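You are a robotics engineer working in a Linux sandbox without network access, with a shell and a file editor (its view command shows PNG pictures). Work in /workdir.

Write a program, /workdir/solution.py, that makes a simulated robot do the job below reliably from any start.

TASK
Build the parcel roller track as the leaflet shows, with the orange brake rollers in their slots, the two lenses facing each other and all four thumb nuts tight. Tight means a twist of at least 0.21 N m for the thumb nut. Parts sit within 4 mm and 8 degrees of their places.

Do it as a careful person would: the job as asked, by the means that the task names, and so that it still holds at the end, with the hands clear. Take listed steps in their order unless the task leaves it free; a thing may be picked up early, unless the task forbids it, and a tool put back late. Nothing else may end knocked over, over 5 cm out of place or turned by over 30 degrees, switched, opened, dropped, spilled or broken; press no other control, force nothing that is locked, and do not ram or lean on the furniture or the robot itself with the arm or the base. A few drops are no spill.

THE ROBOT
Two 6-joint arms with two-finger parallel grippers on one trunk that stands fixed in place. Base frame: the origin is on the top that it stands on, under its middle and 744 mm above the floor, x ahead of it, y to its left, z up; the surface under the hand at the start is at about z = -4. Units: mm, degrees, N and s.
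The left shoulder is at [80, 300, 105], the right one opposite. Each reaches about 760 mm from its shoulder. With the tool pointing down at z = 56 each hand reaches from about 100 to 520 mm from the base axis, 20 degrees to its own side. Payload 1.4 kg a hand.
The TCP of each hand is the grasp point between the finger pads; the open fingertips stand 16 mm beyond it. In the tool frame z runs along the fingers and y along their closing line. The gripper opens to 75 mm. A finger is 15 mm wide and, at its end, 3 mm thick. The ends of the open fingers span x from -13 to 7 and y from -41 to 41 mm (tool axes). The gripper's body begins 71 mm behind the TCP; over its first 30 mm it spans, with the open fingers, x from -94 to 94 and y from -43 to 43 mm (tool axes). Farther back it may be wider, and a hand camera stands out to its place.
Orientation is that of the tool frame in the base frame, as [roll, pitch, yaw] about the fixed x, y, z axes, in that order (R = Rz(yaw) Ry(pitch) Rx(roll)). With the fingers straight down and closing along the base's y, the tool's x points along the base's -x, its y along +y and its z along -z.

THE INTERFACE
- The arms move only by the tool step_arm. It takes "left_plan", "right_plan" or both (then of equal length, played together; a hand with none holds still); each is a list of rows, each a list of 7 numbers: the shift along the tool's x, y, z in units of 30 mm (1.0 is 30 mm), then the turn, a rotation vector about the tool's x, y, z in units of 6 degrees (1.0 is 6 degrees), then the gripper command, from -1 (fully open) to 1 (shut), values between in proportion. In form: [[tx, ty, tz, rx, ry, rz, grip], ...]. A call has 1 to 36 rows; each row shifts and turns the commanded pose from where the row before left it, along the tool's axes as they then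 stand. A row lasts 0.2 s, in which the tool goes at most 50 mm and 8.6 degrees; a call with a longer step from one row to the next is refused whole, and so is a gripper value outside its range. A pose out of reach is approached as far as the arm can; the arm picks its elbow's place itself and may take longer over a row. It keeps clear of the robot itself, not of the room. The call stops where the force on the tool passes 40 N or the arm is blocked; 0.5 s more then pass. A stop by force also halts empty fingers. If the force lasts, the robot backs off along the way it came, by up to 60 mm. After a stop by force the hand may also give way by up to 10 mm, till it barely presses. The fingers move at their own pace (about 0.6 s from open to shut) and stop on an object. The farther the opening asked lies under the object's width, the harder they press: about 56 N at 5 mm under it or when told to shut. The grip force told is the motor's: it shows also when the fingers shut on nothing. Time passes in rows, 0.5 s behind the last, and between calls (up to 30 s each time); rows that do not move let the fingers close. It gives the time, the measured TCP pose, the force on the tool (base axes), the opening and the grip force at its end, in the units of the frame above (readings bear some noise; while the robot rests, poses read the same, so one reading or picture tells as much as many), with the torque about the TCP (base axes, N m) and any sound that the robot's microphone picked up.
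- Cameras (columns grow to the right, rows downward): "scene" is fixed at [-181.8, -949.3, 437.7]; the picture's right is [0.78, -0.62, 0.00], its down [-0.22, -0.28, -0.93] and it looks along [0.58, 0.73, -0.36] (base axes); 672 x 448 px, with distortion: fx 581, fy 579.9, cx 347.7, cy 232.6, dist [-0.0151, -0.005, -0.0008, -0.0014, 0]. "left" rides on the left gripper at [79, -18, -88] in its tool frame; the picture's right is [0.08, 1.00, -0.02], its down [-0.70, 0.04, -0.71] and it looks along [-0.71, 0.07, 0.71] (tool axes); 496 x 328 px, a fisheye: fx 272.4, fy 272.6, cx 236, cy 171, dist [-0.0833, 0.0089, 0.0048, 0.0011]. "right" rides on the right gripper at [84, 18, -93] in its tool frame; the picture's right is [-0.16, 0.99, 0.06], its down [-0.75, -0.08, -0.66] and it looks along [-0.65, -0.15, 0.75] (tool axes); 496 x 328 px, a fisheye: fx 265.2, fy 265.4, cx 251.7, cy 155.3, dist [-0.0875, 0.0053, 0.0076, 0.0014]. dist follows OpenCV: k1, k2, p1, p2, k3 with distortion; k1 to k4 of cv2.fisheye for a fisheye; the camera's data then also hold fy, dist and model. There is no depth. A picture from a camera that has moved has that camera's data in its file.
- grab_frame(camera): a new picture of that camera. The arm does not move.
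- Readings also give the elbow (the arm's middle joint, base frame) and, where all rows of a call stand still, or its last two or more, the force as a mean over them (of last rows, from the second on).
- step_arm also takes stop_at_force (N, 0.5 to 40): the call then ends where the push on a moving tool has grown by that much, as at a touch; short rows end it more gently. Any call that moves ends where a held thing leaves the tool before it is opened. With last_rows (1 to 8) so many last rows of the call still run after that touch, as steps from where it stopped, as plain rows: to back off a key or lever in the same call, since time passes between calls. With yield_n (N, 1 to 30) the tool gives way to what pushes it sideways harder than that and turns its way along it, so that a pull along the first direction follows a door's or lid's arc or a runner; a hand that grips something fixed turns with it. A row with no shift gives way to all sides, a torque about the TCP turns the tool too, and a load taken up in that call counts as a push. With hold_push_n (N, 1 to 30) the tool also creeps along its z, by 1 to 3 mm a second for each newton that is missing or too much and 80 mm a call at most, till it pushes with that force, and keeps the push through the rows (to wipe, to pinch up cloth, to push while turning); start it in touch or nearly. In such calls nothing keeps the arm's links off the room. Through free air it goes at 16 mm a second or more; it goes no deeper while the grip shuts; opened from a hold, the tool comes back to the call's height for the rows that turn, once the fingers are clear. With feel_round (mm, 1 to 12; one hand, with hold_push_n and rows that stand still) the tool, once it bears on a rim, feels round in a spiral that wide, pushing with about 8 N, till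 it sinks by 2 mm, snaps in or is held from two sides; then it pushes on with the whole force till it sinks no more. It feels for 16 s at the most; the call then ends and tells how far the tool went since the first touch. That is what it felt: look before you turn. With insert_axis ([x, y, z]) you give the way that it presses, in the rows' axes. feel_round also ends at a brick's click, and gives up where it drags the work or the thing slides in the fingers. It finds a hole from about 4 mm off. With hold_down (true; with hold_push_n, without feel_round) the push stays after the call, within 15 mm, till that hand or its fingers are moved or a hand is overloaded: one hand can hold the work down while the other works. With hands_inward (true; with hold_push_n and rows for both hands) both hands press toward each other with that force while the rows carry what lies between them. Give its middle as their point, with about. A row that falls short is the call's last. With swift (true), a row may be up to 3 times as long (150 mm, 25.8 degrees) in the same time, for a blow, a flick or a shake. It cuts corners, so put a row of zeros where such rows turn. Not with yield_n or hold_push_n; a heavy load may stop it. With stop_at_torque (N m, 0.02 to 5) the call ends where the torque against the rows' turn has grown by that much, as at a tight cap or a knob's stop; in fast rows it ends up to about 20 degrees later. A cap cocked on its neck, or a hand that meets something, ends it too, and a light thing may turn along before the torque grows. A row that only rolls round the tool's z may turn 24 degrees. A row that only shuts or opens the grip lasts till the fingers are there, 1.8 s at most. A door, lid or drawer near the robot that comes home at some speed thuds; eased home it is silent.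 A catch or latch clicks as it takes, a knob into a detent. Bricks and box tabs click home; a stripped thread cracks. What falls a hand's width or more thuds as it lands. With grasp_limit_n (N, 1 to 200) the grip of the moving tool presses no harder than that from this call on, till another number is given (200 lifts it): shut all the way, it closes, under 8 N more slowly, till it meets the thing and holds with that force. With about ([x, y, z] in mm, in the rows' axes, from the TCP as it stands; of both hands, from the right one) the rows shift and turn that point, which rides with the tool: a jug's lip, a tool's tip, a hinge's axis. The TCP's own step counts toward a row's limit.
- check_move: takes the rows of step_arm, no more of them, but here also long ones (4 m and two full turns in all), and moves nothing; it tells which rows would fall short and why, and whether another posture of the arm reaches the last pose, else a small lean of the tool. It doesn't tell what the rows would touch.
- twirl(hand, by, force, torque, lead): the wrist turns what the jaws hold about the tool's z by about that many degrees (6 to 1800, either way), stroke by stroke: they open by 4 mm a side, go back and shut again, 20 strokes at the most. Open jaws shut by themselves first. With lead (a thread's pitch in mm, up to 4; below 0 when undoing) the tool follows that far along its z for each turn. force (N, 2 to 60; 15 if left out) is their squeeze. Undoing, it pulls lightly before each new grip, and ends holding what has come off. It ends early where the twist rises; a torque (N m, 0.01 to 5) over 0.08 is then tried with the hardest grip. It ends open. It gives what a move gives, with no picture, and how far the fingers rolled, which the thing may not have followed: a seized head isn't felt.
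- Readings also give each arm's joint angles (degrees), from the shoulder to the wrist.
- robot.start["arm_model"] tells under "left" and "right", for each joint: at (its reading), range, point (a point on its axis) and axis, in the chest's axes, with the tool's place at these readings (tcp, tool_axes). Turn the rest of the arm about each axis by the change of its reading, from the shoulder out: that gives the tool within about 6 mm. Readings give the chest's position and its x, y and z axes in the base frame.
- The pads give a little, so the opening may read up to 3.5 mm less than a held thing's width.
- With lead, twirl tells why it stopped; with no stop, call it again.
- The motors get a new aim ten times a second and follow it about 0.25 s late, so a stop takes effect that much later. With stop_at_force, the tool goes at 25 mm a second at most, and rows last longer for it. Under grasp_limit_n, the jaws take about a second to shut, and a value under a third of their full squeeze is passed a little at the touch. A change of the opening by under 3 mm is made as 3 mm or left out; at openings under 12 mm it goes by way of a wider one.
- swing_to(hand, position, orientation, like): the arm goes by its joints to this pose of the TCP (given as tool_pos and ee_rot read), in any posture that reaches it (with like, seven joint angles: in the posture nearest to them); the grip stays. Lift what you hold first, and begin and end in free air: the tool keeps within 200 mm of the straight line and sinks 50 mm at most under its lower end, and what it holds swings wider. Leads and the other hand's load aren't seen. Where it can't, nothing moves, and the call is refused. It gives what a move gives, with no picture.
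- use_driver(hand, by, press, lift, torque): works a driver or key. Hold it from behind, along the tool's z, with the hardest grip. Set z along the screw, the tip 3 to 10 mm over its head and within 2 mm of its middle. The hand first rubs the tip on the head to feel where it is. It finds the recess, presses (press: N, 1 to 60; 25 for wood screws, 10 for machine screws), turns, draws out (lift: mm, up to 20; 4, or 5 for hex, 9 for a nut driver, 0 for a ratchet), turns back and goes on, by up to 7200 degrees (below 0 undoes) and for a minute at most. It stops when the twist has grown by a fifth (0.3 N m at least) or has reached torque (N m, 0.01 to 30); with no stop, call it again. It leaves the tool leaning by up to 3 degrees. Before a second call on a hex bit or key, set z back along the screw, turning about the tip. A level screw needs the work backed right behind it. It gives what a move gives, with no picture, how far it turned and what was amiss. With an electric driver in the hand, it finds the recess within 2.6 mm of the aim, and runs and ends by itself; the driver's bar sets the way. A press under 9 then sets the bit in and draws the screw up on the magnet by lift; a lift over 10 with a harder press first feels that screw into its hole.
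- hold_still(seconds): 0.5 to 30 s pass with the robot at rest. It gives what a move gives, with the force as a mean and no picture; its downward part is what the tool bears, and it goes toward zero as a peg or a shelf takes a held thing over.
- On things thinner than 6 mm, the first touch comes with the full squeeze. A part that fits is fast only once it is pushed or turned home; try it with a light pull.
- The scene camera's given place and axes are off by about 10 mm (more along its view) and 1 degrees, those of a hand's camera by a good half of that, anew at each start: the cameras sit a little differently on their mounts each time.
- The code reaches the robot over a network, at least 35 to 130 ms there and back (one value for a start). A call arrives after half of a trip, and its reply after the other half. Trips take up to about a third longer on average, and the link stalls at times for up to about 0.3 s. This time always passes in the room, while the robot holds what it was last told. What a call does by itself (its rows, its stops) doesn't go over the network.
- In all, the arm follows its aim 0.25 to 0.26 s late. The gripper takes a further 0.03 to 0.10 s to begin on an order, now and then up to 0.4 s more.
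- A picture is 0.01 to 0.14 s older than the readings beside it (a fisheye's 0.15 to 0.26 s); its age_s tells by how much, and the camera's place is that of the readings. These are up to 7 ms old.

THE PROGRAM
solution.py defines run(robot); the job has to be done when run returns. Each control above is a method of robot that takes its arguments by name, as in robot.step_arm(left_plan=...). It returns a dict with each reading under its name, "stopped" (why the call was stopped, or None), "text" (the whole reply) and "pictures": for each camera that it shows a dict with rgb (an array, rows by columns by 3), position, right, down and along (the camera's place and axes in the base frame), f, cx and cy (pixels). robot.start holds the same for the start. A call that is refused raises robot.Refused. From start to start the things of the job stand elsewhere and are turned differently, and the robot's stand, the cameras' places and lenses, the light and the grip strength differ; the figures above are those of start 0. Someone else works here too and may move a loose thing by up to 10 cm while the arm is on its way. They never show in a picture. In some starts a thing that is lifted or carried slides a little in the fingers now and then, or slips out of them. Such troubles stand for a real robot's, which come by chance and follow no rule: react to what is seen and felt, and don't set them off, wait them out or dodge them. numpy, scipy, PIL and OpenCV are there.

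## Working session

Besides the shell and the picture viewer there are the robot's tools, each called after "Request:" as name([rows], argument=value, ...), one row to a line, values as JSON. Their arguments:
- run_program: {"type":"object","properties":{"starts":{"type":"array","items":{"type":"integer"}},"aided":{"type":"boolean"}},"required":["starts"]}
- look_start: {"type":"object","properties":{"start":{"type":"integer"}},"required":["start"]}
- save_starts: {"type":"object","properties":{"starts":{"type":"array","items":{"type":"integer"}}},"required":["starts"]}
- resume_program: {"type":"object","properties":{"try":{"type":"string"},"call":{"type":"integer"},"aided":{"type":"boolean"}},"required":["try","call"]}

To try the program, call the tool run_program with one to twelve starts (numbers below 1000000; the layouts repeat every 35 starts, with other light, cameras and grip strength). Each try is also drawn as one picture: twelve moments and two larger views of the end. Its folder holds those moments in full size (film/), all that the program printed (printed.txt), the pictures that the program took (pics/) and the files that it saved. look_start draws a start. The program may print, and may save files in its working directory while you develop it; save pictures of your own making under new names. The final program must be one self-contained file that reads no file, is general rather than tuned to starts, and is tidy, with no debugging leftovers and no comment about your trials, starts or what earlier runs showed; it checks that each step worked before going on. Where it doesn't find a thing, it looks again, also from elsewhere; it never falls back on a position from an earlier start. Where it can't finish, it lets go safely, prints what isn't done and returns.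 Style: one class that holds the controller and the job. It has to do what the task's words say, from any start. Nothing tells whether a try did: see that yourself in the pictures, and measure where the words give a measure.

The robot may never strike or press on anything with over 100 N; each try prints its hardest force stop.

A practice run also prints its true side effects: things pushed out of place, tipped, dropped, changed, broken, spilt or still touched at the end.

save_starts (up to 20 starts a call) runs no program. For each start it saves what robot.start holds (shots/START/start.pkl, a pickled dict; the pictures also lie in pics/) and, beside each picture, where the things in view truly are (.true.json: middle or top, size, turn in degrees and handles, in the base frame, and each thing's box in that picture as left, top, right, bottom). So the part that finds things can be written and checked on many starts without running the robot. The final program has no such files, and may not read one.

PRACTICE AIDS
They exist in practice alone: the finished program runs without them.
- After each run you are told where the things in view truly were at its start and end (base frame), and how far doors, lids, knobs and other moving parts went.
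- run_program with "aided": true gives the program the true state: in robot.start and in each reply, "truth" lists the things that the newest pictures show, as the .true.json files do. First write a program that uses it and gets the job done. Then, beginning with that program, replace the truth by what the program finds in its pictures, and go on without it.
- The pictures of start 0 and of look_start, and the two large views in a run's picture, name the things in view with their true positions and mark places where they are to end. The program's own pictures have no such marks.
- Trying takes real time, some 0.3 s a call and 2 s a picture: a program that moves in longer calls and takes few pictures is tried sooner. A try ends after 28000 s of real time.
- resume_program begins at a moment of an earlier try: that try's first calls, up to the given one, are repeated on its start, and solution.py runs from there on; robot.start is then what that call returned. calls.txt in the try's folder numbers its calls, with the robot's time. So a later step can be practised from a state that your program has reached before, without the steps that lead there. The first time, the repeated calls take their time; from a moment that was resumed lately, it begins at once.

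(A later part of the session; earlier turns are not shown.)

View /workdir/tmp/a.png

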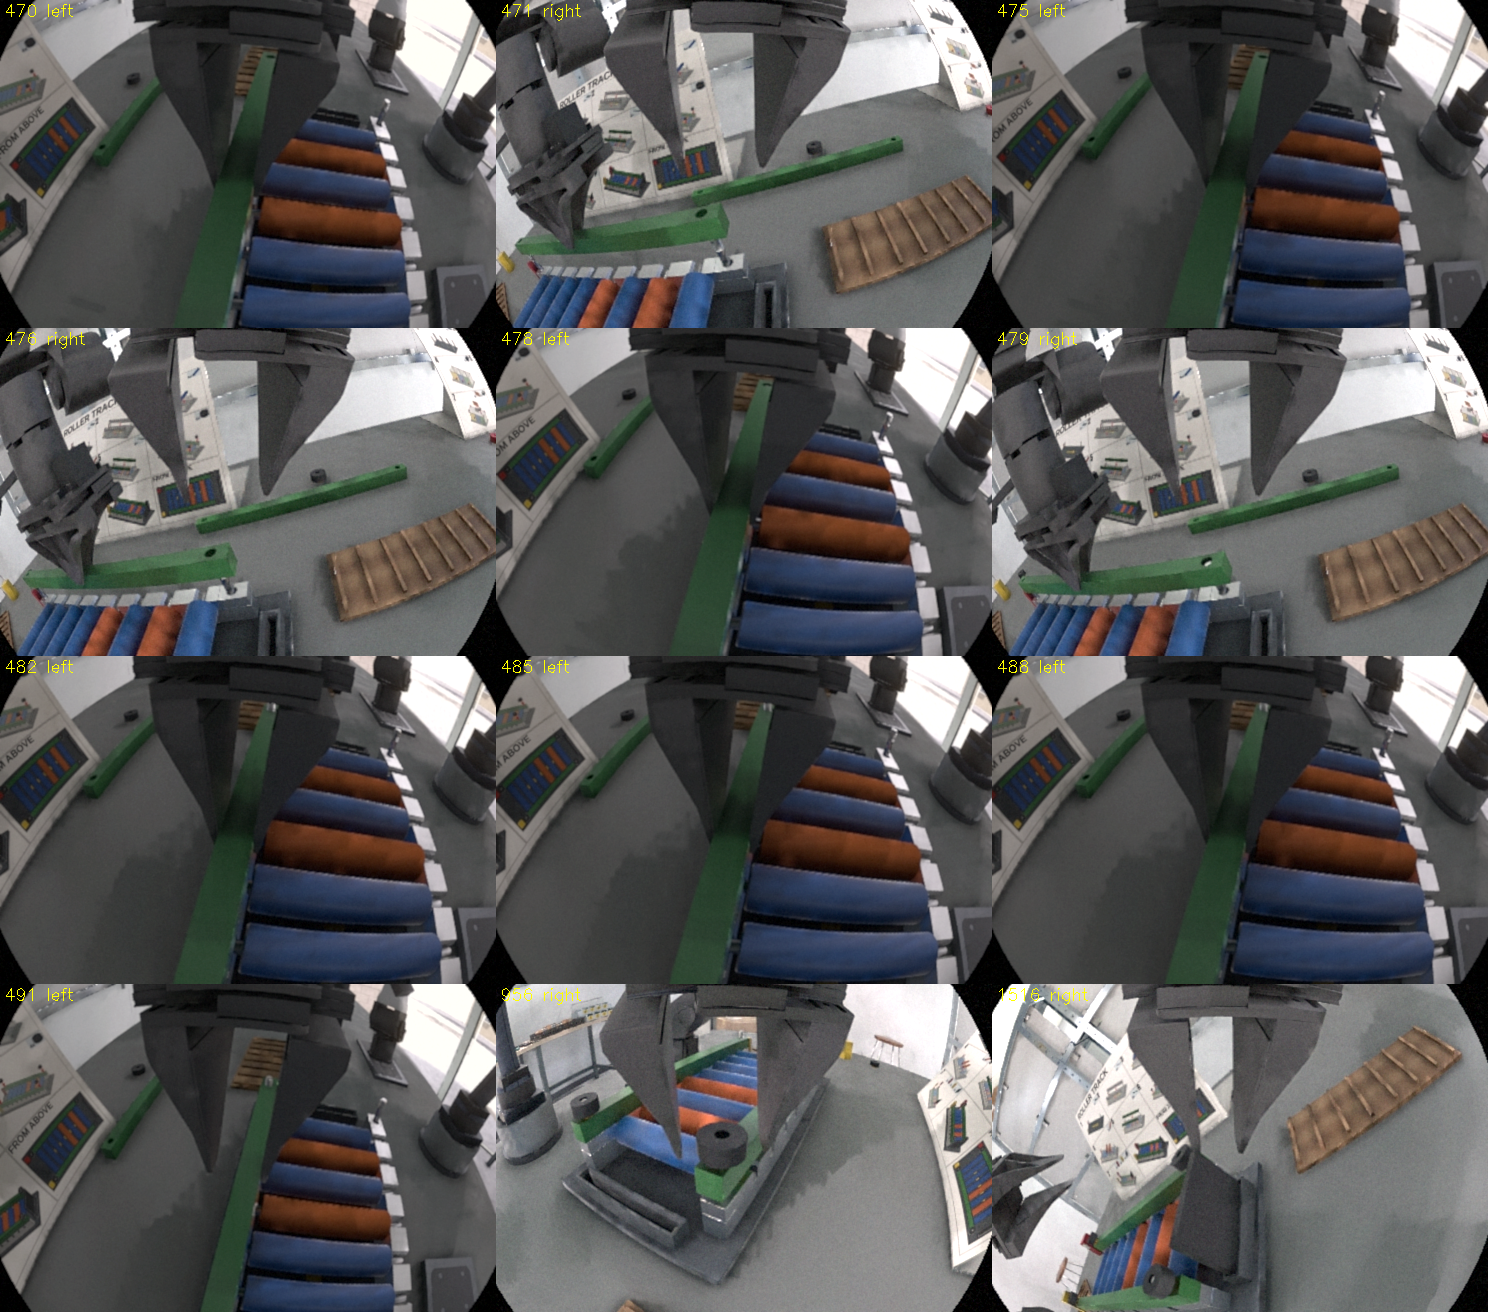

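```bash
cd /workdir; wc -l src/*.py; cat src/60_handle.py
```

```text
   271 src/00_head.py
    31 src/05_init.py
   174 src/10_model.py
   309 src/20_vision.py
   203 src/30_motion.py
   350 src/40_survey.py
   170 src/50_plan.py
   439 src/60_handle.py
    75 src/70_job.py
     8 src/90_run.py
  2030 total

    # ---- Handling

    def set_grip(self, hand, width, wait=True):
        arm = self.arm[hand]
        arm.grip = float(np.clip(1 - 2 * width / FULL_OPENING, -1, 1))
        if wait:
            self.order("step_arm", **{hand + "_plan": [[0] * 6 + [arm.grip]] * 3})

    def shut(self, hand, force=200):
        self.arm[hand].grip = 1.0
        self.order("step_arm", **{hand + "_plan": [[0] * 6 + [1.0]] * 6}, grasp_limit_n=force)

    def go(self, hand, posture):
        """Travels to a posture, with the other arm at rest."""
        self.rest(OTHER[hand])
        self.travel(hand, posture)

    def rest(self, hand):
        if np.abs(self.posture(hand) - REST[hand]).max() > 8:
            self.travel(hand, REST[hand])

    def above(self, hand, tool, most):
        """The posture as high over a tool pose as the arm reaches, up to a given height."""
        postures = self.posture_for(hand, self.eased(hand, np.array([pose([0, 0, lift]) @ tool for lift in np.arange(most, -1, -3)])))
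        postures = postures[np.isfinite(postures[:, 0])]
        if not len(postures):
            raise Trouble(f"out of the {hand} arm's reach")
        return postures[0]

    def rise(self, hand, height):
        self.glide(hand, pose([0, 0, height]) @ self.tool(hand), step=6, free=False)

    def press(self, hand, push):
        self.follow(hand, [self.posture(hand)], rest=3, free=False, push=push)

    def settle(self, hand, goal, point, weights, tolerance, tries, free=True):
        goal = self.eased(hand, goal)
        for _ in range(tries):
            if np.linalg.norm(weights * self.miss(hand, goal, point)) < tolerance:
                break
            self.steer(hand, goal, point, weights, free)

    def confirm(self, hand, part):
        """Looks whether a part that no hand holds is about where it is thought to be.

        A beam looks alike all along, so one that has moved is sought afresh from where its ends show.
        """
        before = self.where(part)
        self.look(hand, part)
        if part.parent is self.base:
            self.follow_base(hand)
        if part.share == 0:
            self.look(hand, part)
        if part.share == 0 or part.kind in BEAMS and part.parent is None and self.moved(part, before) > 7:
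            self.lose(part)

    def pick(self, move):
        hand, part = move.hand, move.part
        arm, width = self.arm[hand], self.girth(part.kind, move.grip)

        def aim(lift=0.0):
            return pose([0, 0, lift]) @ self.where(part) @ move.take @ move.grip

        if np.isinf(move.cost):
            self.lose(part, "can't be taken from where it lies")
        gap = np.nan_to_num(self.room(hand, part, aim()[None], width + 8)[0])
        self.snags.append(aim())  # till it has worked
        self.set_grip(hand, width + np.clip(4 + gap, 7, 16), wait=False)
        self.go(hand, self.above(hand, aim(), 65))
        self.confirm(hand, part)
        for _ in range(3):
            self.glide(hand, aim(part.mesh.high[2] * self.size - move.grip[2, 3] + 22))
            self.confirm(hand, part)
            self.settle(hand, aim(self.tool(hand)[2, 3] - aim()[2, 3]), PADS, np.array([0.6, 0.6, 0.3, 0.1, 0.1, 0.3]), 1.0, tries=3)
            self.glide(hand, aim(), step=5, free=False)
            self.settle(hand, aim(), PADS, np.array([1, 1, 0.8, 0.3, 0.3, 0.6]), 1.3, tries=4)
            self.say("at grip", part.share, self.miss(hand, aim(), PADS))  # DEV
            if np.linalg.norm(self.miss(hand, aim(), PADS)[:3]) < 3.5:
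                break
        else:
            self.lose(part, "can't be reached by the fingers")
        self.shut(hand)
        self.say("width", arm.width, width)  # DEV
        if not -4.5 < arm.width - width < 4:
            self.lose(part, "isn't gripped squarely")
        self.snags.pop()
        if part.kind == "bar" and arm.width > width + 0.35:
            part.kind, part.mesh = FALLEN["bar"], self.meshes[FALLEN["bar"]]
            raise Trouble("the bar lies on its side")
        self.take_over(move)
        self.rise(hand, 50)
        self.look(hand)
        self.say("held", part.share, self.mean[part.delta])  # DEV

    def stand_up(self, beam, seats):
        """Lifts a fallen beam and passes it to the other hand, which takes it by its sides. Returns that hand's move."""
        take, kind = self.ways_off(beam), seats[0].kind
        self.pick(self.transfer(beam, None, take, take))
        giver, taker = beam.parent, OTHER[beam.parent]
        self.recast(beam, kind)
        try:
            ways = self.ways_from(giver)
            move = self.next_move([beam], [ways], seats)
            if np.isinf(move.cost):
                raise Trouble(f"the {kind} can't be passed on")
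            self.say("== pass", kind, move.hand, move.cost, move.grip[:3, 2], move.grip[:3, 3], self.gaps[move.choice], ways.postures[move.choice], bool(move.seat.parent))  # DEV
            self.go(giver, ways.postures[move.choice])
            self.receive(move)
        finally:
            if self.arm[giver].held:
                self.recast(beam, FALLEN[kind])
            idle = taker if self.arm[giver].held else giver
            self.set_grip(idle, self.arm[idle].width + 18)
            self.glide(idle, self.tool(idle) @ pose([0, 0, -70]))
        return move

    def receive(self, move):
        """Takes a beam out of the other hand."""
        hand, beam = move.hand, move.part
        width = FITS[beam.kind].width * self.size

        def aim(back):
            return self.where(beam) @ move.take @ move.grip @ pose([0, 0, -back])

        start = self.above(hand, aim(70), 0)
        self.say("meet", start, self.clearance(hand, start[None]))  # DEV
        if self.clearance(hand, start[None])[0] < 10:
            raise Trouble("the arms are in each other's way")
        self.set_grip(hand, 2 * width, wait=False)
        self.travel(hand, start)
        for back in (60, 40):
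            self.glide(hand, aim(back))
            self.look(hand, beam)
            self.say("offered", beam.share, self.mean[beam.delta])  # DEV
        if not beam.share:
            raise Trouble(f"the {beam.kind} isn't seen in the other hand")
        self.glide(hand, aim(0), step=5, free=False)
        self.look(hand, beam)
        self.settle(hand, aim(0), PADS, np.array([1, 1, 1, 0.3, 0.3, 0.3]), 1.3, tries=4)
        self.say("at grip", beam.share, self.mean[beam.delta], self.miss(hand, aim(0), PADS))  # DEV
        self.shut(hand)
        self.say("width", self.arm[hand].width, width)  # DEV
        if abs(self.arm[hand].width - width) > 3 or np.linalg.norm(self.miss(hand, aim(0), PADS)[:3]) > 5:
            raise Trouble(f"the {beam.kind} isn't gripped squarely")
        self.arm[OTHER[hand]].held = None
        self.take_over(move)

    def rake(self, nut):
        """Draws a nut nearer with shut fingers that reach out aslant over its far edge. Tells whether they can.

        The stroke is too short to roll the nut over.
        """
        hand = self.nearer(self.where(nut)[:3, 3])[0]
        x, y, _ = self.where(nut)[:3, 3] - self.arm[hand].foot
        angles = box(range(-36, 37, 4), np.r_[113:118, 119:150:3], (-98, -90, -82, 82, 90, 98))
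        edge = pose(self.size * nut.mesh.high * (1, 0, 1) + (3, 0, 0))
        tools = np.array([pose(turn=rot([0, 0, np.degrees(np.arctan2(y, x)) + yaw])) @ edge
                          @ pose(turn=rot([0, pitch, 0]) @ rot([0, 0, roll])) for yaw, pitch, roll in angles])

        def aims(lift):
            return pose(apply(self.where(nut), [0, 0, lift])) @ tools @ pose([-2.5, 0, -FINGER[0][0]])

        costs = self.effort(hand, nut, aims(0), 20, -FITS["nut"].width * self.size)
        costs += np.abs(np.abs(angles) - (0, 150, 90)) @ (0.1, 0.25, 0.4)
        best = costs.argmin()
        self.say("== rake", hand, angles[best], costs[best], self.where(nut)[:2, 3], self.reply["t"])  # DEV
        if np.isinf(costs[best]):
            return False
        self.set_grip(hand, 0, wait=False)
        self.go(hand, self.above(hand, aims(0)[best], 45))
        self.confirm(hand, nut)
        self.glide(hand, aims(14)[best])
        self.confirm(hand, nut)
        self.settle(hand, aims(10)[best], PADS, np.array([0.6, 0.6, 0.3, 0.1, 0.1, 0.1]), 0.8, tries=4)
        self.glide(hand, aims(-2)[best], step=3, free=False)
        self.press(hand, 2)
        self.say("on nut", self.miss(hand, aims(0)[best], PADS))  # DEV
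        stroke = pose(-20 * unit(tools[best, :3, 2] * (1, 1, 0)))
        self.glide(hand, stroke @ self.tool(hand), step=3, free=False, push=1.5)
        self.say("raked", self.miss(hand, stroke @ aims(0)[best], PADS))  # DEV
        self.rise(hand, 45)
        before = self.where(nut)
        self.attach(nut, None, pose([0, 0, -self.bench]) @ stroke @ before, self.lying("nut", 2))
        if not self.rematch(self.snap(hand), nut, (0, 6, 12, 20)) or self.moved(nut, before) < 5:
            self.lose(nut, "didn't follow the fingers")
        return True

    def take_over(self, move):
        """Lets a part ride on the hand that has shut on it, centred and squared by the pads."""
        part, meant = move.part, move.grip[:3, :3].T
        found = inverse(self.tool(move.hand)) @ self.where(part) @ self.variants(part.kind)[0]
        turns = rotvec(found[:, :3, :3] @ meant.T)
        off = turns[np.linalg.norm(turns, axis=1).argmin()]
        centre, turn = self.size * np.array([0, 0, FITS[part.kind].height]), rot([0, off[1], 0]) @ meant
        self.attach(part, move.hand, pose(apply(found[0], centre) * (1, 0, 1) - turn @ centre, turn), np.zeros(6))
        self.allow_slip(part, [1, 0.6, 1, 0.7 + 0.2 * abs(off[0]), 1.5, 0.5 + 0.2 * abs(off[2])])
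        self.arm[move.hand].held = part
        self.loosen(self.arm[move.hand].bias, [0.6, 0.2, 0.6, 0.5, 0.4, 0.1], keep=0.0)

    def hold(self, move):
        return inverse(self.tool(move.hand)) @ self.where(move.part)

    def aim(self, move, lift):
        """The tool's pose that has the held part so high over its seat."""
        over = pose([0, 0, lift]) @ self.seat_pose(move.seat) @ move.aside @ move.put
        return self.eased(move.hand, over @ inverse(self.hold(move)))

    def ends(self, part):
        return np.outer([-0.92, 0.92], [part.mesh.high[0] * self.size, 0, 0])

    def offsets(self, move):
        """How far both ends of a part are from where they belong."""
        ends = self.ends(move.part)
        return apply(self.where(move.part), ends) - apply(self.seat_pose(move.seat) @ move.put, ends)

    def pin(self, move):
        """Notes that both ends of the held part are guided by the studs."""
        (frame, slopes), (_, below) = self.frame(move.part), self.frame(self.base)
        rows = [adjoint(pose(-end))[:2] @ (slopes - below) for end in apply(frame, self.ends(move.part))]
        self.observe(np.vstack(rows), -self.offsets(move)[:, :2].ravel(), np.full(4, 0.5))

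    def watch(self, move):
        """Brings the free hand to where it sees the held part's nearer end and its seat from the side. Tells whether it could."""
        hand, sight = OTHER[move.hand], self.where(self.arm[move.hand].camera)[:3, 2]
        end = max(apply(self.where(move.part), self.ends(move.part)), key=lambda point: SIDE[hand] * point[1])
        across = np.degrees(np.arctan2(sight[1], sight[0])) + self.random.normal([90, -90], 15)
        return any(self.view([hand], end, distance, 35, across) for distance in (190, 270))

    def line_up(self, move, lift, tolerance, tries, free=True):
        """Steers the held part to a height over its seat, minding most what the seat leaves least room for."""
        lever = np.radians(move.part.mesh.high[0])
        weights = np.array([1, 1, 0.3, *[max(0.3 * lever, 0.4)] * 2, 0.05 if move.part.kind == "nut" else max(lever, 0.3)])
        self.settle(move.hand, self.aim(move, lift), self.hold(move)[:3, 3], weights, tolerance, tries, free)

    def sunk(self, move, lift):
        """Whether both ends of the held part have come down to about a height, at once or after another nudge."""
        for nudges in (0, 1):
            self.line_up(move, lift, 0, nudges, free=False)
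            for hand in move.watchers:
                self.look(hand)
            self.show(f"sunk{lift:.0f}", move)  # DEV
            if self.offsets(move)[:, 2].max() < lift + 4:
                return True
        return False

    def guess_seat(self, move):
        """Where beside its estimate the seat most likely is, given the places where the part has come down without going in."""
        draws = self.random.normal(size=(200, 3))
        asides = np.array([pose([x, y, 0], rot([0, 0, turn / 5])) for x, y, turn in draws])
        gaps = apply(asides @ move.put, self.ends(move.part))[:, None] - move.misses
        odds = (1 - 0.8 * np.exp(-0.7 * np.square(gaps[..., :2]).sum(3).max(2))).prod(1) * np.exp(-0.3 * np.square(draws).sum(1))
        return asides[odds.argmax()]

    def engage(self, move, attempt):
        """Lines the held part up over its seat and lowers it till the seat guides it. Tells whether it went in."""
        hand, part = move.hand, move.part
        entry, bottom = FITS[part.kind].entry * self.size, NUT.start * self.size * (part.kind == "nut")
        move.aside = self.guess_seat(move) if move.misses else np.eye(4)
        self.glide(hand, self.aim(move, entry + 9), step=5, free=not attempt)
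        self.look(hand)
        self.follow_base(hand)
        self.show("near", move)  # DEV
        if part.kind in (*BEAMS, "stop") and not attempt or attempt % 3 == 2:
            move.watchers = [hand, OTHER[hand]][:1 + self.watch(move)]
            self.show(f"watch{len(move.watchers)}", move)  # DEV
        self.line_up(move, entry + 4, 1.2, 3)
        for watcher in move.watchers:
            self.look(watcher)
        self.line_up(move, entry + 4, 0.8, 6)
        self.show("set", move)  # DEV
        self.line_up(move, entry - 3, 0, 1, free=False)
        self.show("in", move)  # DEV
        for depth in (7, 16)[:1 + (part.kind in BEAMS)]:
            self.glide(hand, self.aim(move, max(entry - depth, bottom)), step=3, free=False)
            if not self.sunk(move, max(entry - depth, bottom)):
                move.misses.append(apply(inverse(self.seat_pose(move.seat)) @ self.where(part), self.ends(part)))
                return False
        return True

    def bottom_out(self, move):
        """Lowers the part that its seat guides and presses it home. Tells whether it went all the way down."""
        hand, bottom = move.hand, NUT.start * self.size * (move.part.kind == "nut")
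        if move.part.kind in BEAMS:
            self.pin(move)
        move.aside = np.eye(4)
        for push, tolerance in ((4, 2.5), (8, 3), (14, 4.9 * self.size if bottom else 4)):
            self.glide(hand, self.aim(move, bottom - 2), step=5, free=False)
            self.press(hand, push)
            self.look(hand)
            self.show("down", move)  # DEV
            heights = self.offsets(move)[:, 2] - bottom
            if heights.mean() < tolerance and heights.max() < tolerance + 2:
                return True
        return False

    def let_go(self, move):
        hand, part = move.hand, move.part
        width = max(FITS[part.kind].width * self.size, self.arm[hand].width)
        gap = np.nan_to_num(self.room(hand, part, self.tool(hand)[None], width)[0])
        self.arm[hand].held = None
        self.set_grip(hand, width + np.clip(gap + 1, 4, 12))
        height = NUT.start * (part.kind == "nut" and move.seat.parent is not None)
        self.attach(part, move.seat.parent, pose([0, 0, height]) @ move.seat.local, np.zeros(6))
        self.doubt(part, 1.5)
        self.rise(hand, 55)
        self.confirm(hand, part)

    def set_down(self, move):
        """Leaves the held part on the bench."""
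        self.go(move.hand, self.above(move.hand, self.aim(move, 0), 45))
        self.look(move.hand)
        self.glide(move.hand, self.aim(move, 8), step=6)
        self.glide(move.hand, self.aim(move, -2), step=3, free=False)
        self.press(move.hand, 4)
        self.let_go(move)

    def place(self, move):
        """Puts the held part into its seat. What sits on the studs isn't lifted again, since it would jam."""
        hand, part, seat = move.hand, move.part, move.seat
        self.go(hand, self.above(hand, self.aim(move, FITS[part.kind].entry * self.size), 30))
        self.look(hand)
        self.follow_base(hand)
        self.show("hover", move)  # DEV
        for attempt in range(9):
            placed = self.engage(move, attempt) and (self.bottom_out(move) or part.kind in BEAMS)
            self.doubt(self.base, 0.4)
            if placed:
                break
        else:
            self.snags.append(self.aim(move, 0))
            raise Trouble(f"the {part.kind} doesn't go in")
        self.let_go(move)
        self.say("after", attempt, part.share, self.mean[part.delta], "base", self.mean[self.base.delta])  # DEV
        seat.part = part
        if part.kind != "nut":
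            self.inspect(seat)
            seat.done = True

    def inspect(self, seat):
        """Makes sure that a part sits in its seat, looking from more sides while that is in doubt. If not, it counts as loose.

        How deep an upright part has gone shows only from the side.
        """
        part, ends = seat.part, self.ends(seat.part)
        heading = yaw_of(self.where(part)) + np.array([0, 180])

        def seated():
            return (np.abs(apply(inverse(self.seat_pose(seat)) @ self.where(part), ends) - ends) < (4.5, 3.3, 3.3)).all()

        if part.kind not in UPRIGHTS and seated():
            return
        for bearing in (55, -55, 90, 25):
            middle = apply(self.where(part), [0, 0, part.mesh.high[2] / 2])
            self.view(self.nearer(middle), middle, 200, 35, heading + bearing, part)
            self.say("inspect", part.share, self.mean[part.delta])  # DEV
            if part.share != 0 and seated():
                return
        self.attach(part, None, pose([0, 0, -self.bench]) @ self.where(part), np.ones(6))
        seat.part, seat.done = None, False
        raise Trouble(f"the {part.kind} doesn't sit right")

    # ---- Screwing

    def plan_strokes(self, seat):
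        """The hand, the grip and the run of clockwise angles that turn a nut farthest in one go.

        In a narrow place it makes do with less room and shorter strokes.
        """
        (grips, awkward), yaws = self.grips("nut"), np.arange(0, -360, -5)
        tools = self.seat_pose(seat) @ np.array([pose(turn=rot([0, 0, yaw])) for yaw in yaws]) @ grips[:, None]
        for limit, least in ((7, 12), (11, 9), (20, 5)):
            options = []
            for hand, number in product(HANDS, np.flatnonzero(awkward < 1)):
                blocked = np.flatnonzero(np.tile(self.effort(hand, seat.part, tools[number], 12, NUT.spare) > limit, 2))
                first, count = blocked[np.diff(blocked).argmax()] + 1, np.diff(blocked).max() - 1
                options.append((count * (1 - awkward[number] / 8), hand, grips[number], first, count))
            _, hand, grip, first, count = max(options, key=lambda option: option[0])
            if count >= least:
                return hand, grip, -5.0 * np.arange(first, first + count)
        raise Trouble("no hand can turn the nut")

    def wrench(self, hand, postures):
        """Turns on in small steps with a hard grip while the twist rises. Tells whether the nut is tight."""
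        self.shut(hand)
        shift = self.arm[hand].joints - self.posture(hand)
        for step, posture in enumerate(postures[1:] - postures[0] + self.posture(hand)):
            self.send(hand, posture[None] + shift + 0.8 * FRICTION * np.clip((posture - self.posture(hand)) / 0.2, -1, 1))
            twist = abs(self.reply[hand + "_torque"][2])
            self.say("wrench", self.reply[hand + "_torque"], self.reply[hand + "_ft_force"], posture - self.posture(hand))  # DEV
            if twist > NUT.tight or step > 3 and twist < NUT.snug:
                break
        return twist > NUT.tight

    def tighten(self, seat):
        """Runs a nut down its stud in strokes, with a grip so light that it slips before the thread is harmed."""
        nut, (hand, grip, run) = seat.part, self.plan_strokes(seat)
        opening, turned, snug = FITS["nut"].width * self.size + NUT.spare, 0.0, False
        self.say("== strokes", hand, grip[:3, 2], run[[0, -1]])  # DEV

        def height():
            return self.where(nut)[2, 3] - self.seat_pose(seat)[2, 3]

        def tools(yaws):
            lift = np.clip(height(), 0, NUT.start * self.size + 3) + 2
            return self.seat_pose(seat) @ np.array([pose([0, 0, lift], rot([0, 0, yaw])) for yaw in yaws]) @ grip

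        def path(yaws):
            postures = self.posture_for(hand, self.eased(hand, tools(yaws)))
            return postures[np.isfinite(postures[:, 0])]

        self.set_grip(hand, opening, wait=False)
        self.go(hand, self.above(hand, tools(run)[0], 40))
        self.confirm(hand, nut)
        self.glide(hand, tools(run)[0], step=5)
        while not seat.done and turned < 2 * 360 * NUT.start / NUT.pitch:
            self.settle(hand, tools(run)[0], PADS, np.array([1, 1, 0.7, 0.2, 0.2, 0.05]), 1.2, tries=3)
            if snug or height() < 1.5:
                seat.done = self.wrench(hand, path(np.arange(run[0], run[-1], -2.5)[:30]))
            if not seat.done:
                self.shut(hand, NUT.squeeze)
                first = np.linalg.norm(tools(run)[:, :3, 0] - self.tool(hand)[:3, 0], axis=1).argmin()
                stroke = np.linspace(run[first], run[-1], int((run[first] - run[-1]) / 7.5) + 2)
                snug = not self.follow(hand, path(stroke[1:]), rest=0, free=False, push=2, stop_at_torque=NUT.snug)
                turned += run[0] - run[-1]
                self.say("stroke", snug, turned, self.miss(hand, tools(run)[-1], PADS), self.arm[hand].width)  # DEV
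            self.follow(hand, [self.posture(hand)], rest=0, free=False)
            self.set_grip(hand, opening)
            if not seat.done:
                last = np.linalg.norm(tools(run)[:, :3, 0] - self.tool(hand)[:3, 0], axis=1).argmin()
                self.follow(hand, path(np.linspace(run[last], run[0], int((run[0] - run[last]) / 7.5) + 2)), free=False)
                self.anchor(hand, self.arm[hand].aim)
            self.loosen(nut.delta, [0, 0, 0.7, 0, 0, 0])
            self.doubt(self.base, 0.2)
            self.confirm(hand, nut)
            self.say("  nut", nut.share, height(), self.mean[self.base.delta])  # DEV
        self.rise(hand, 45)
        if not seat.done:
            raise Trouble("a nut doesn't get tight")
```

```bash
cd /workdir; cat src/50_plan.py; cat src/70_job.py
```

```text
    # ---- Choosing grips

    def grips(self, kind):
        """Ways to hold a part, as tool poses in its frame, and how awkward each is.

        Fingers that lean far over take a block higher up, to keep the camera off the bench.
        """
        fit, grips, costs = FITS[kind], [], []
        for side, shift, tilt in product(fit.sides, fit.shifts, TILTS):
            height = fit.height + (kind in BLOCKS) * max(abs(tilt) - 42, 0) / 2
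            pads = pose(turn=rot([0, 0, side])) @ pose(self.size * np.array([shift, 0, height]), rot([0, 180 + tilt, 0]))
            grips.append(pads @ pose([0, 0, fit.depth - FINGER[0][0]]))
            costs.append((tilt / 22) ** 2 + abs(shift) / 9 + 8 * (side % 90 > 0))
        return np.array(grips), np.array(costs)

    def girth(self, kind, grips):
        """How wide a part is between the fingers."""
        return FITS[kind].width * self.size * np.abs(grips[..., :2, 1]).sum(-1)

    def variants(self, kind, taking=False):
        """Turns that leave a part the same, and their costs. When it is taken, the closing fingers may also square it a little."""
        fit, turns, costs = FITS[kind], [], []
        axis = np.array([kind in (*BEAMS, "nut"), 0, 1.5 * (kind in BLOCKS)])
        skews = (0, -7, 7, -14, 14) if taking and axis.any() else [0]
        middle = pose([0, 0, fit.height * self.size])
        for yaw, spin, skew in product(fit.yaws, fit.spins, skews):
            turns.append(middle @ pose(turn=rot([0, 0, yaw]) @ rot(skew * axis + [spin, 0, 0])) @ inverse(middle))
            costs.append((spin / 10) ** 2 + (skew / 6) ** 2)
        return np.array(turns), np.array(costs)

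    def room(self, hand, part, tools, opening):
        """The gap that an open hand has at tool poses and on the way up from them."""
        points, lifts = self.hand_points(hand, opening), np.array([pose([0, 0, lift]) for lift in (0, 20)])
        postures = self.posture_for(hand, self.eased(hand, lifts[:, None] @ tools)).reshape(-1, 6)
        gaps = self.clearance(hand, postures, points, [part], OTHER[hand], floor=False, limit=12).reshape(2, -1).min(0)
        heights = apply(tools, points)[..., 2] - self.bench - np.interp(points[:, 2], (-60, 16), (5, 0.5))
        return np.where(heights.min(1) > 0, gaps, -1)

    def guard_gap(self, hand, postures, opening):
        """How far the robot itself takes an open hand to be from the zones round its foot."""
        arm = self.arm[hand]
        points = apply(self.links(hand, postures - self.mean[arm.offsets])[-1], self.hand_points(hand, opening)) - arm.foot
        return np.min([np.linalg.norm(points - np.clip(points, *core), axis=2) - radius for *core, radius in GUARD], (0, 2))

    def effort(self, hand, part, tools, rise, spare):
        """How near the arm comes to its limits and to other things at tool poses and above them; infinite where it can't.

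        Poses like those at which a hand has snagged cost more.
        """
        postures, opening = self.posture_for(hand, tools), FITS[part.kind].width * self.size + spare
        leeway, raised = self.leeway(hand, postures), self.eased(hand, pose([0, 0, rise]) @ tools)
        leans = np.degrees(np.linalg.norm(raised[..., 2] - tools[..., 2], axis=-1))
        costs, able = np.full(leeway.shape, np.inf), (leeway > 1.5) & (self.leeway(hand, self.posture_for(hand, raised)) > 1)
        if able.any():
            gaps = self.room(hand, part, tools[able], opening)
            costs[able] = 9 * np.exp(-leeway[able] / 4) + (leans[able] / 2) ** 2 + np.where(gaps > 0, 7 * np.exp(-gaps / 4), np.inf)
            costs[able] += 22 * np.exp(-self.guard_gap(hand, postures[able], opening) / 7)
        for snag in self.snags:
            costs += 8 * np.exp(-np.square((tools - snag) / [0.5, 0.5, 0.5, 30]).sum((-2, -1)))
        return costs

    def ways(self, part, frame, rise=25.0, spare=8.0, taking=False):
        """For each hand and grip, the least cost of holding a part at a pose, and the variant of the pose that has it."""
        turns, extra = self.variants(part.kind, taking)
        tools = frame @ turns[:, None] @ self.grips(part.kind)[0]
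        costs = np.array([self.effort(hand, part, tools, rise, spare) for hand in HANDS]) + extra[:, None]
        return Record(costs=costs.min(1), turns=turns[costs.argmin(1)])

    def ways_off(self, part):
        return self.ways(part, self.where(part), taking=True)

    def ways_in(self, part, seat):
        """A grip across a block's corners will do for carrying it, but not for putting it in."""
        ways = self.ways(part, self.seat_pose(seat), FITS[part.kind].entry * self.size + 10, 3)
        girths = self.girth(part.kind, self.grips(part.kind)[0])
        ways.costs[:, girths > girths.min() + 1] = np.inf
        return ways

    def ways_from(self, hand):
        """The ways in which the other hand can take a part out of this one, each with the posture to offer it in."""
        arm, part, taker = self.arm[hand], self.arm[hand].held, OTHER[hand]
        turns, grips = self.variants(part.kind)[0], self.grips(part.kind)[0]
        hold, points = inverse(self.tool(hand)) @ self.where(part), self.hand_points(taker, 2 * FITS[part.kind].width)
        offers = self.random.uniform(*0.85 * LIMITS, (60000, 6))
        tools = self.stand(hand) @ self.links(hand, offers)[-1]
        fit = np.flatnonzero((np.clip(tools[:, :3, 3], *MEETING) == tools[:, :3, 3]).all(1))
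        fit = fit[self.clearance(hand, offers[fit], resting=taker) > 35]
        offers, tools = offers[fit], tools[fit]
        ways = Record(costs=np.full((2, len(grips)), np.inf), turns=np.zeros((2, len(grips), 4, 4)), postures={})
        for turn, (number, grip) in product(turns, enumerate(grips)):
            reach, choice = hold @ turn @ grip, (HANDS.index(taker), number)
            gap = min(distance_to(body.mesh, apply(reach, points)).min() for body in (arm.fingers, arm.hull[6], arm.hull[7]))
            postures = self.posture_for(taker, np.array([tools @ reach @ pose([0, 0, -70]), tools @ reach]))
            leeway = self.leeway(taker, postures).min(0)
            costs = 9 * np.exp(-leeway / 6) + 2 * (tools @ reach - tools)[:, 2, 2] ** 2 + 30 * np.exp(-gap / 15)
            best = np.argsort(costs)[:min(20, np.sum((leeway > 4) & (gap > 20)))]
            if len(best) and len(best := best[self.clearance(taker, postures[0, best], points, [part], hand) > 35]):
                if costs[best[0]] < ways.costs[choice]:
                    ways.costs[choice], ways.turns[choice], ways.postures[choice] = costs[best[0]], turn, offers[best[0]]
                    self.gaps = getattr(self, "gaps", {}) | {choice: (gap, leeway[best[0]], len(fit))}  # DEV
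        return ways

    def transfer(self, part, seat, take, put):
        """The best hand and grip for both taking a part and putting it down."""
        grips, awkward = self.grips(part.kind)
        costs = take.costs + put.costs + awkward
        best = np.unravel_index(costs.argmin(), costs.shape)
        return Record(part=part, seat=seat, cost=costs[best], hand=HANDS[best[0]], grip=grips[best[1]], choice=best,
                      take=take.turns[best], put=put.turns[best], aside=np.eye(4), misses=[], watchers=[HANDS[best[0]]])

    def spots(self, part):
        """Bare places on the bench, among the kit's own, where a part can be set down."""
        others = [(thing, frame) for thing, frame in self.scenery() if thing is not part]
        points = self.size * lattice(part.mesh.low, part.mesh.high, 20)
        for _ in range(3000):
            place = self.random.dirichlet(np.full(len(self.extent), 0.2)) @ self.extent
            yaw = yaw_of(self.where(self.base)) + self.random.normal(0, 8 if part.kind in BEAMS else 90)
            spot = Record(parent=None, local=pose([*place, -part.mesh.low[2] * self.size], rot([0, 0, yaw])))
            there = apply(self.seat_pose(spot), points)
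            if place[0] > 110 and all(distance_to(thing.mesh, apply(inverse(frame), there) / self.scale_of(thing)).min() > 25
                                      for thing, frame in others):
                yield spot

    def relay(self, part, take, put, limit):
        """The move to the best place for setting a part down and taking it anew; None if all cost more than a limit."""
        best = None
        for number, spot in enumerate(islice(self.spots(part), 60)):
            there = self.ways(part, self.seat_pose(spot))
            move = self.transfer(part, spot, take, there)
            cost = move.cost + self.transfer(part, None, there, put).cost
            if cost < limit:
                limit, best = cost, move
                best.total = cost  # DEV
            if best and number > 20:
                break
        return best

    def next_move(self, parts, takes, seats):
        """Shares out parts among their seats, given the ways to take them. Returns the easiest move, which may end at a relay place."""
        puts = [self.ways_in(parts[0], seat) for seat in seats]
        moves = [[self.transfer(part, seat, take, put) for seat, put in zip(seats, puts)] for part, take in zip(parts, takes)]
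        costs = np.minimum([[move.cost for move in row] for row in moves], 30)
        row, column = min(zip(*linear_sum_assignment(costs ** 2)), key=lambda pair: costs[pair])
        move = moves[row][column]
        if move.cost > 16 and np.isfinite(takes[row].costs).any():
            move = self.relay(move.part, takes[row], puts[column], move.cost - 6) or move
        return move

    def loose(self, kind):
        return [part for part in self.parts if part.kind in (kind, FALLEN.get(kind)) and part.parent is None]

    def seats(self, brake_slots):
        """Where the parts go, in the base plate's frame at size 1 and in the leaflet's order."""
        k = KIT
        rollers = [("brake" if slot in brake_slots else "roller",
                    pose([(slot - 3.5) * k.pitch, 0, k.axis], rot([0, 0, 90]))) for slot in range(8)]
        steps = [[("rail", pose([0, y, k.plate])) for y in (k.stud_y, -k.stud_y)],
                 [seat for seat in rollers if seat[0] == "roller"], [seat for seat in rollers if seat[0] == "brake"],
                 [("bar", pose([0, y, k.plate + 34])) for y in (k.stud_y, -k.stud_y)],
                 [("nut", pose([x, y, k.thread])) for x in (-k.stud_x, k.stud_x) for y in (k.stud_y, -k.stud_y)],
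                 [("reflector", pose([k.post_x, k.post_y, k.post_top - FITS["reflector"].entry], rot([0, 0, -90]))),
                  ("sensor", pose([k.post_x, -k.post_y, k.post_top - FITS["sensor"].entry], rot([0, 0, 90]))),
                  ("stop", pose([k.pocket_x, 0, k.plate], rot([0, 0, 90])))]]
        return [[Record(kind=kind, parent=self.base, local=local, part=None, done=False) for kind, local in step] for step in steps]

    def seat_pose(self, seat):
        if seat.parent is None:
            return pose([0, 0, self.bench]) @ seat.local
        return self.where(seat.parent) @ pose(self.size * seat.local[:3, 3], seat.local[:3, :3])

    # ---- The job

    def advance(self, step):
        """Does the next piece of work of one of the leaflet's steps."""
        seats = [seat for seat in step if not seat.done]
        kind = seats[0].kind
        seats = [seat for seat in seats if seat.kind == kind]
        for seat in seats:
            if seat.part:
                self.tighten(seat)
                return
        if len(self.loose(kind)) < len(seats):
            self.search_for(kind, len(seats) - len(self.loose(kind)))
        if not (parts := self.loose(kind)):
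            raise Trouble(f"no {kind} is seen")
        if kind in BLOCKS:
            self.face_lens(parts[0])
        if upright := [part for part in parts if part.kind == kind]:
            move = self.next_move(upright, [self.ways_off(part) for part in upright], seats)
            self.say("==", kind, move.hand, move.cost, move.grip[:3, 2], move.grip[:3, 3], self.where(move.part)[:2, 3], "to", move.seat.local[:2, 3], bool(move.seat.parent), "t", self.reply["t"])  # DEV
            if kind == "nut" and self.ways_off(move.part).costs.min() > 8 and self.rake(move.part):
                return
            self.pick(move)
        else:
            move = self.stand_up(parts[0], seats)
        if move.seat.parent:
            self.place(move)
        else:
            self.set_down(move)

    def free_hands(self):
        """Sets down whatever the hands hold, opens them and lifts them clear."""
        for hand, arm in self.arm.items():
            if part := arm.held:
                self.rise(hand, 45)
                for spot in islice(self.spots(part), 60):
                    moves = [Record(hand=hand, part=part, seat=spot, put=put, aside=np.eye(4)) for put in self.variants(part.kind)[0]]
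                    costs = self.effort(hand, part, np.array([self.aim(move, 0) for move in moves]), 25, 8)
                    if costs.min() < 6:
                        self.set_down(moves[costs.argmin()])
                        if part.kind in UPRIGHTS:
                            break
                        self.lose(part, "was set down, to be sought afresh")
            elif self.tool(hand)[2, 3] < 110:
                self.set_grip(hand, arm.width + 7)
                self.rise(hand, 50)

    def build(self):
        """Works through the leaflet. After a mishap it frees the hands and takes the work up again, as long as that gets on."""
        mishaps, most = 0, 0
        while mishaps < 12:
            try:
                if self.steps:
                    self.free_hands()
                else:
                    self.survey()
                for step in self.steps:
                    while not all(seat.done for seat in step):
                        self.checkpoint(step[0].kind)  # DEV
                        self.advance(step)
                return
            except (Trouble, self.robot.Refused) as trouble:
                self.say("TROUBLE", trouble)  # DEV
                print("Mishap:", trouble)
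                done = sum(seat.done for seat in sum(self.steps, []))
                mishaps, most = 1 + mishaps * (done <= most), max(done, most)

    def finish(self):
        """Takes the hands away and tells what isn't done."""
        for action in (self.free_hands, lambda: self.rest("left"), lambda: self.rest("right")):
            with suppress(Trouble, self.robot.Refused):
                action()
        undone = [seat.kind for seat in sum(self.steps, []) if not seat.done] if self.steps else ["everything"]
        print("Not done: " + ", ".join(undone) if undone else "The track is built.")
```

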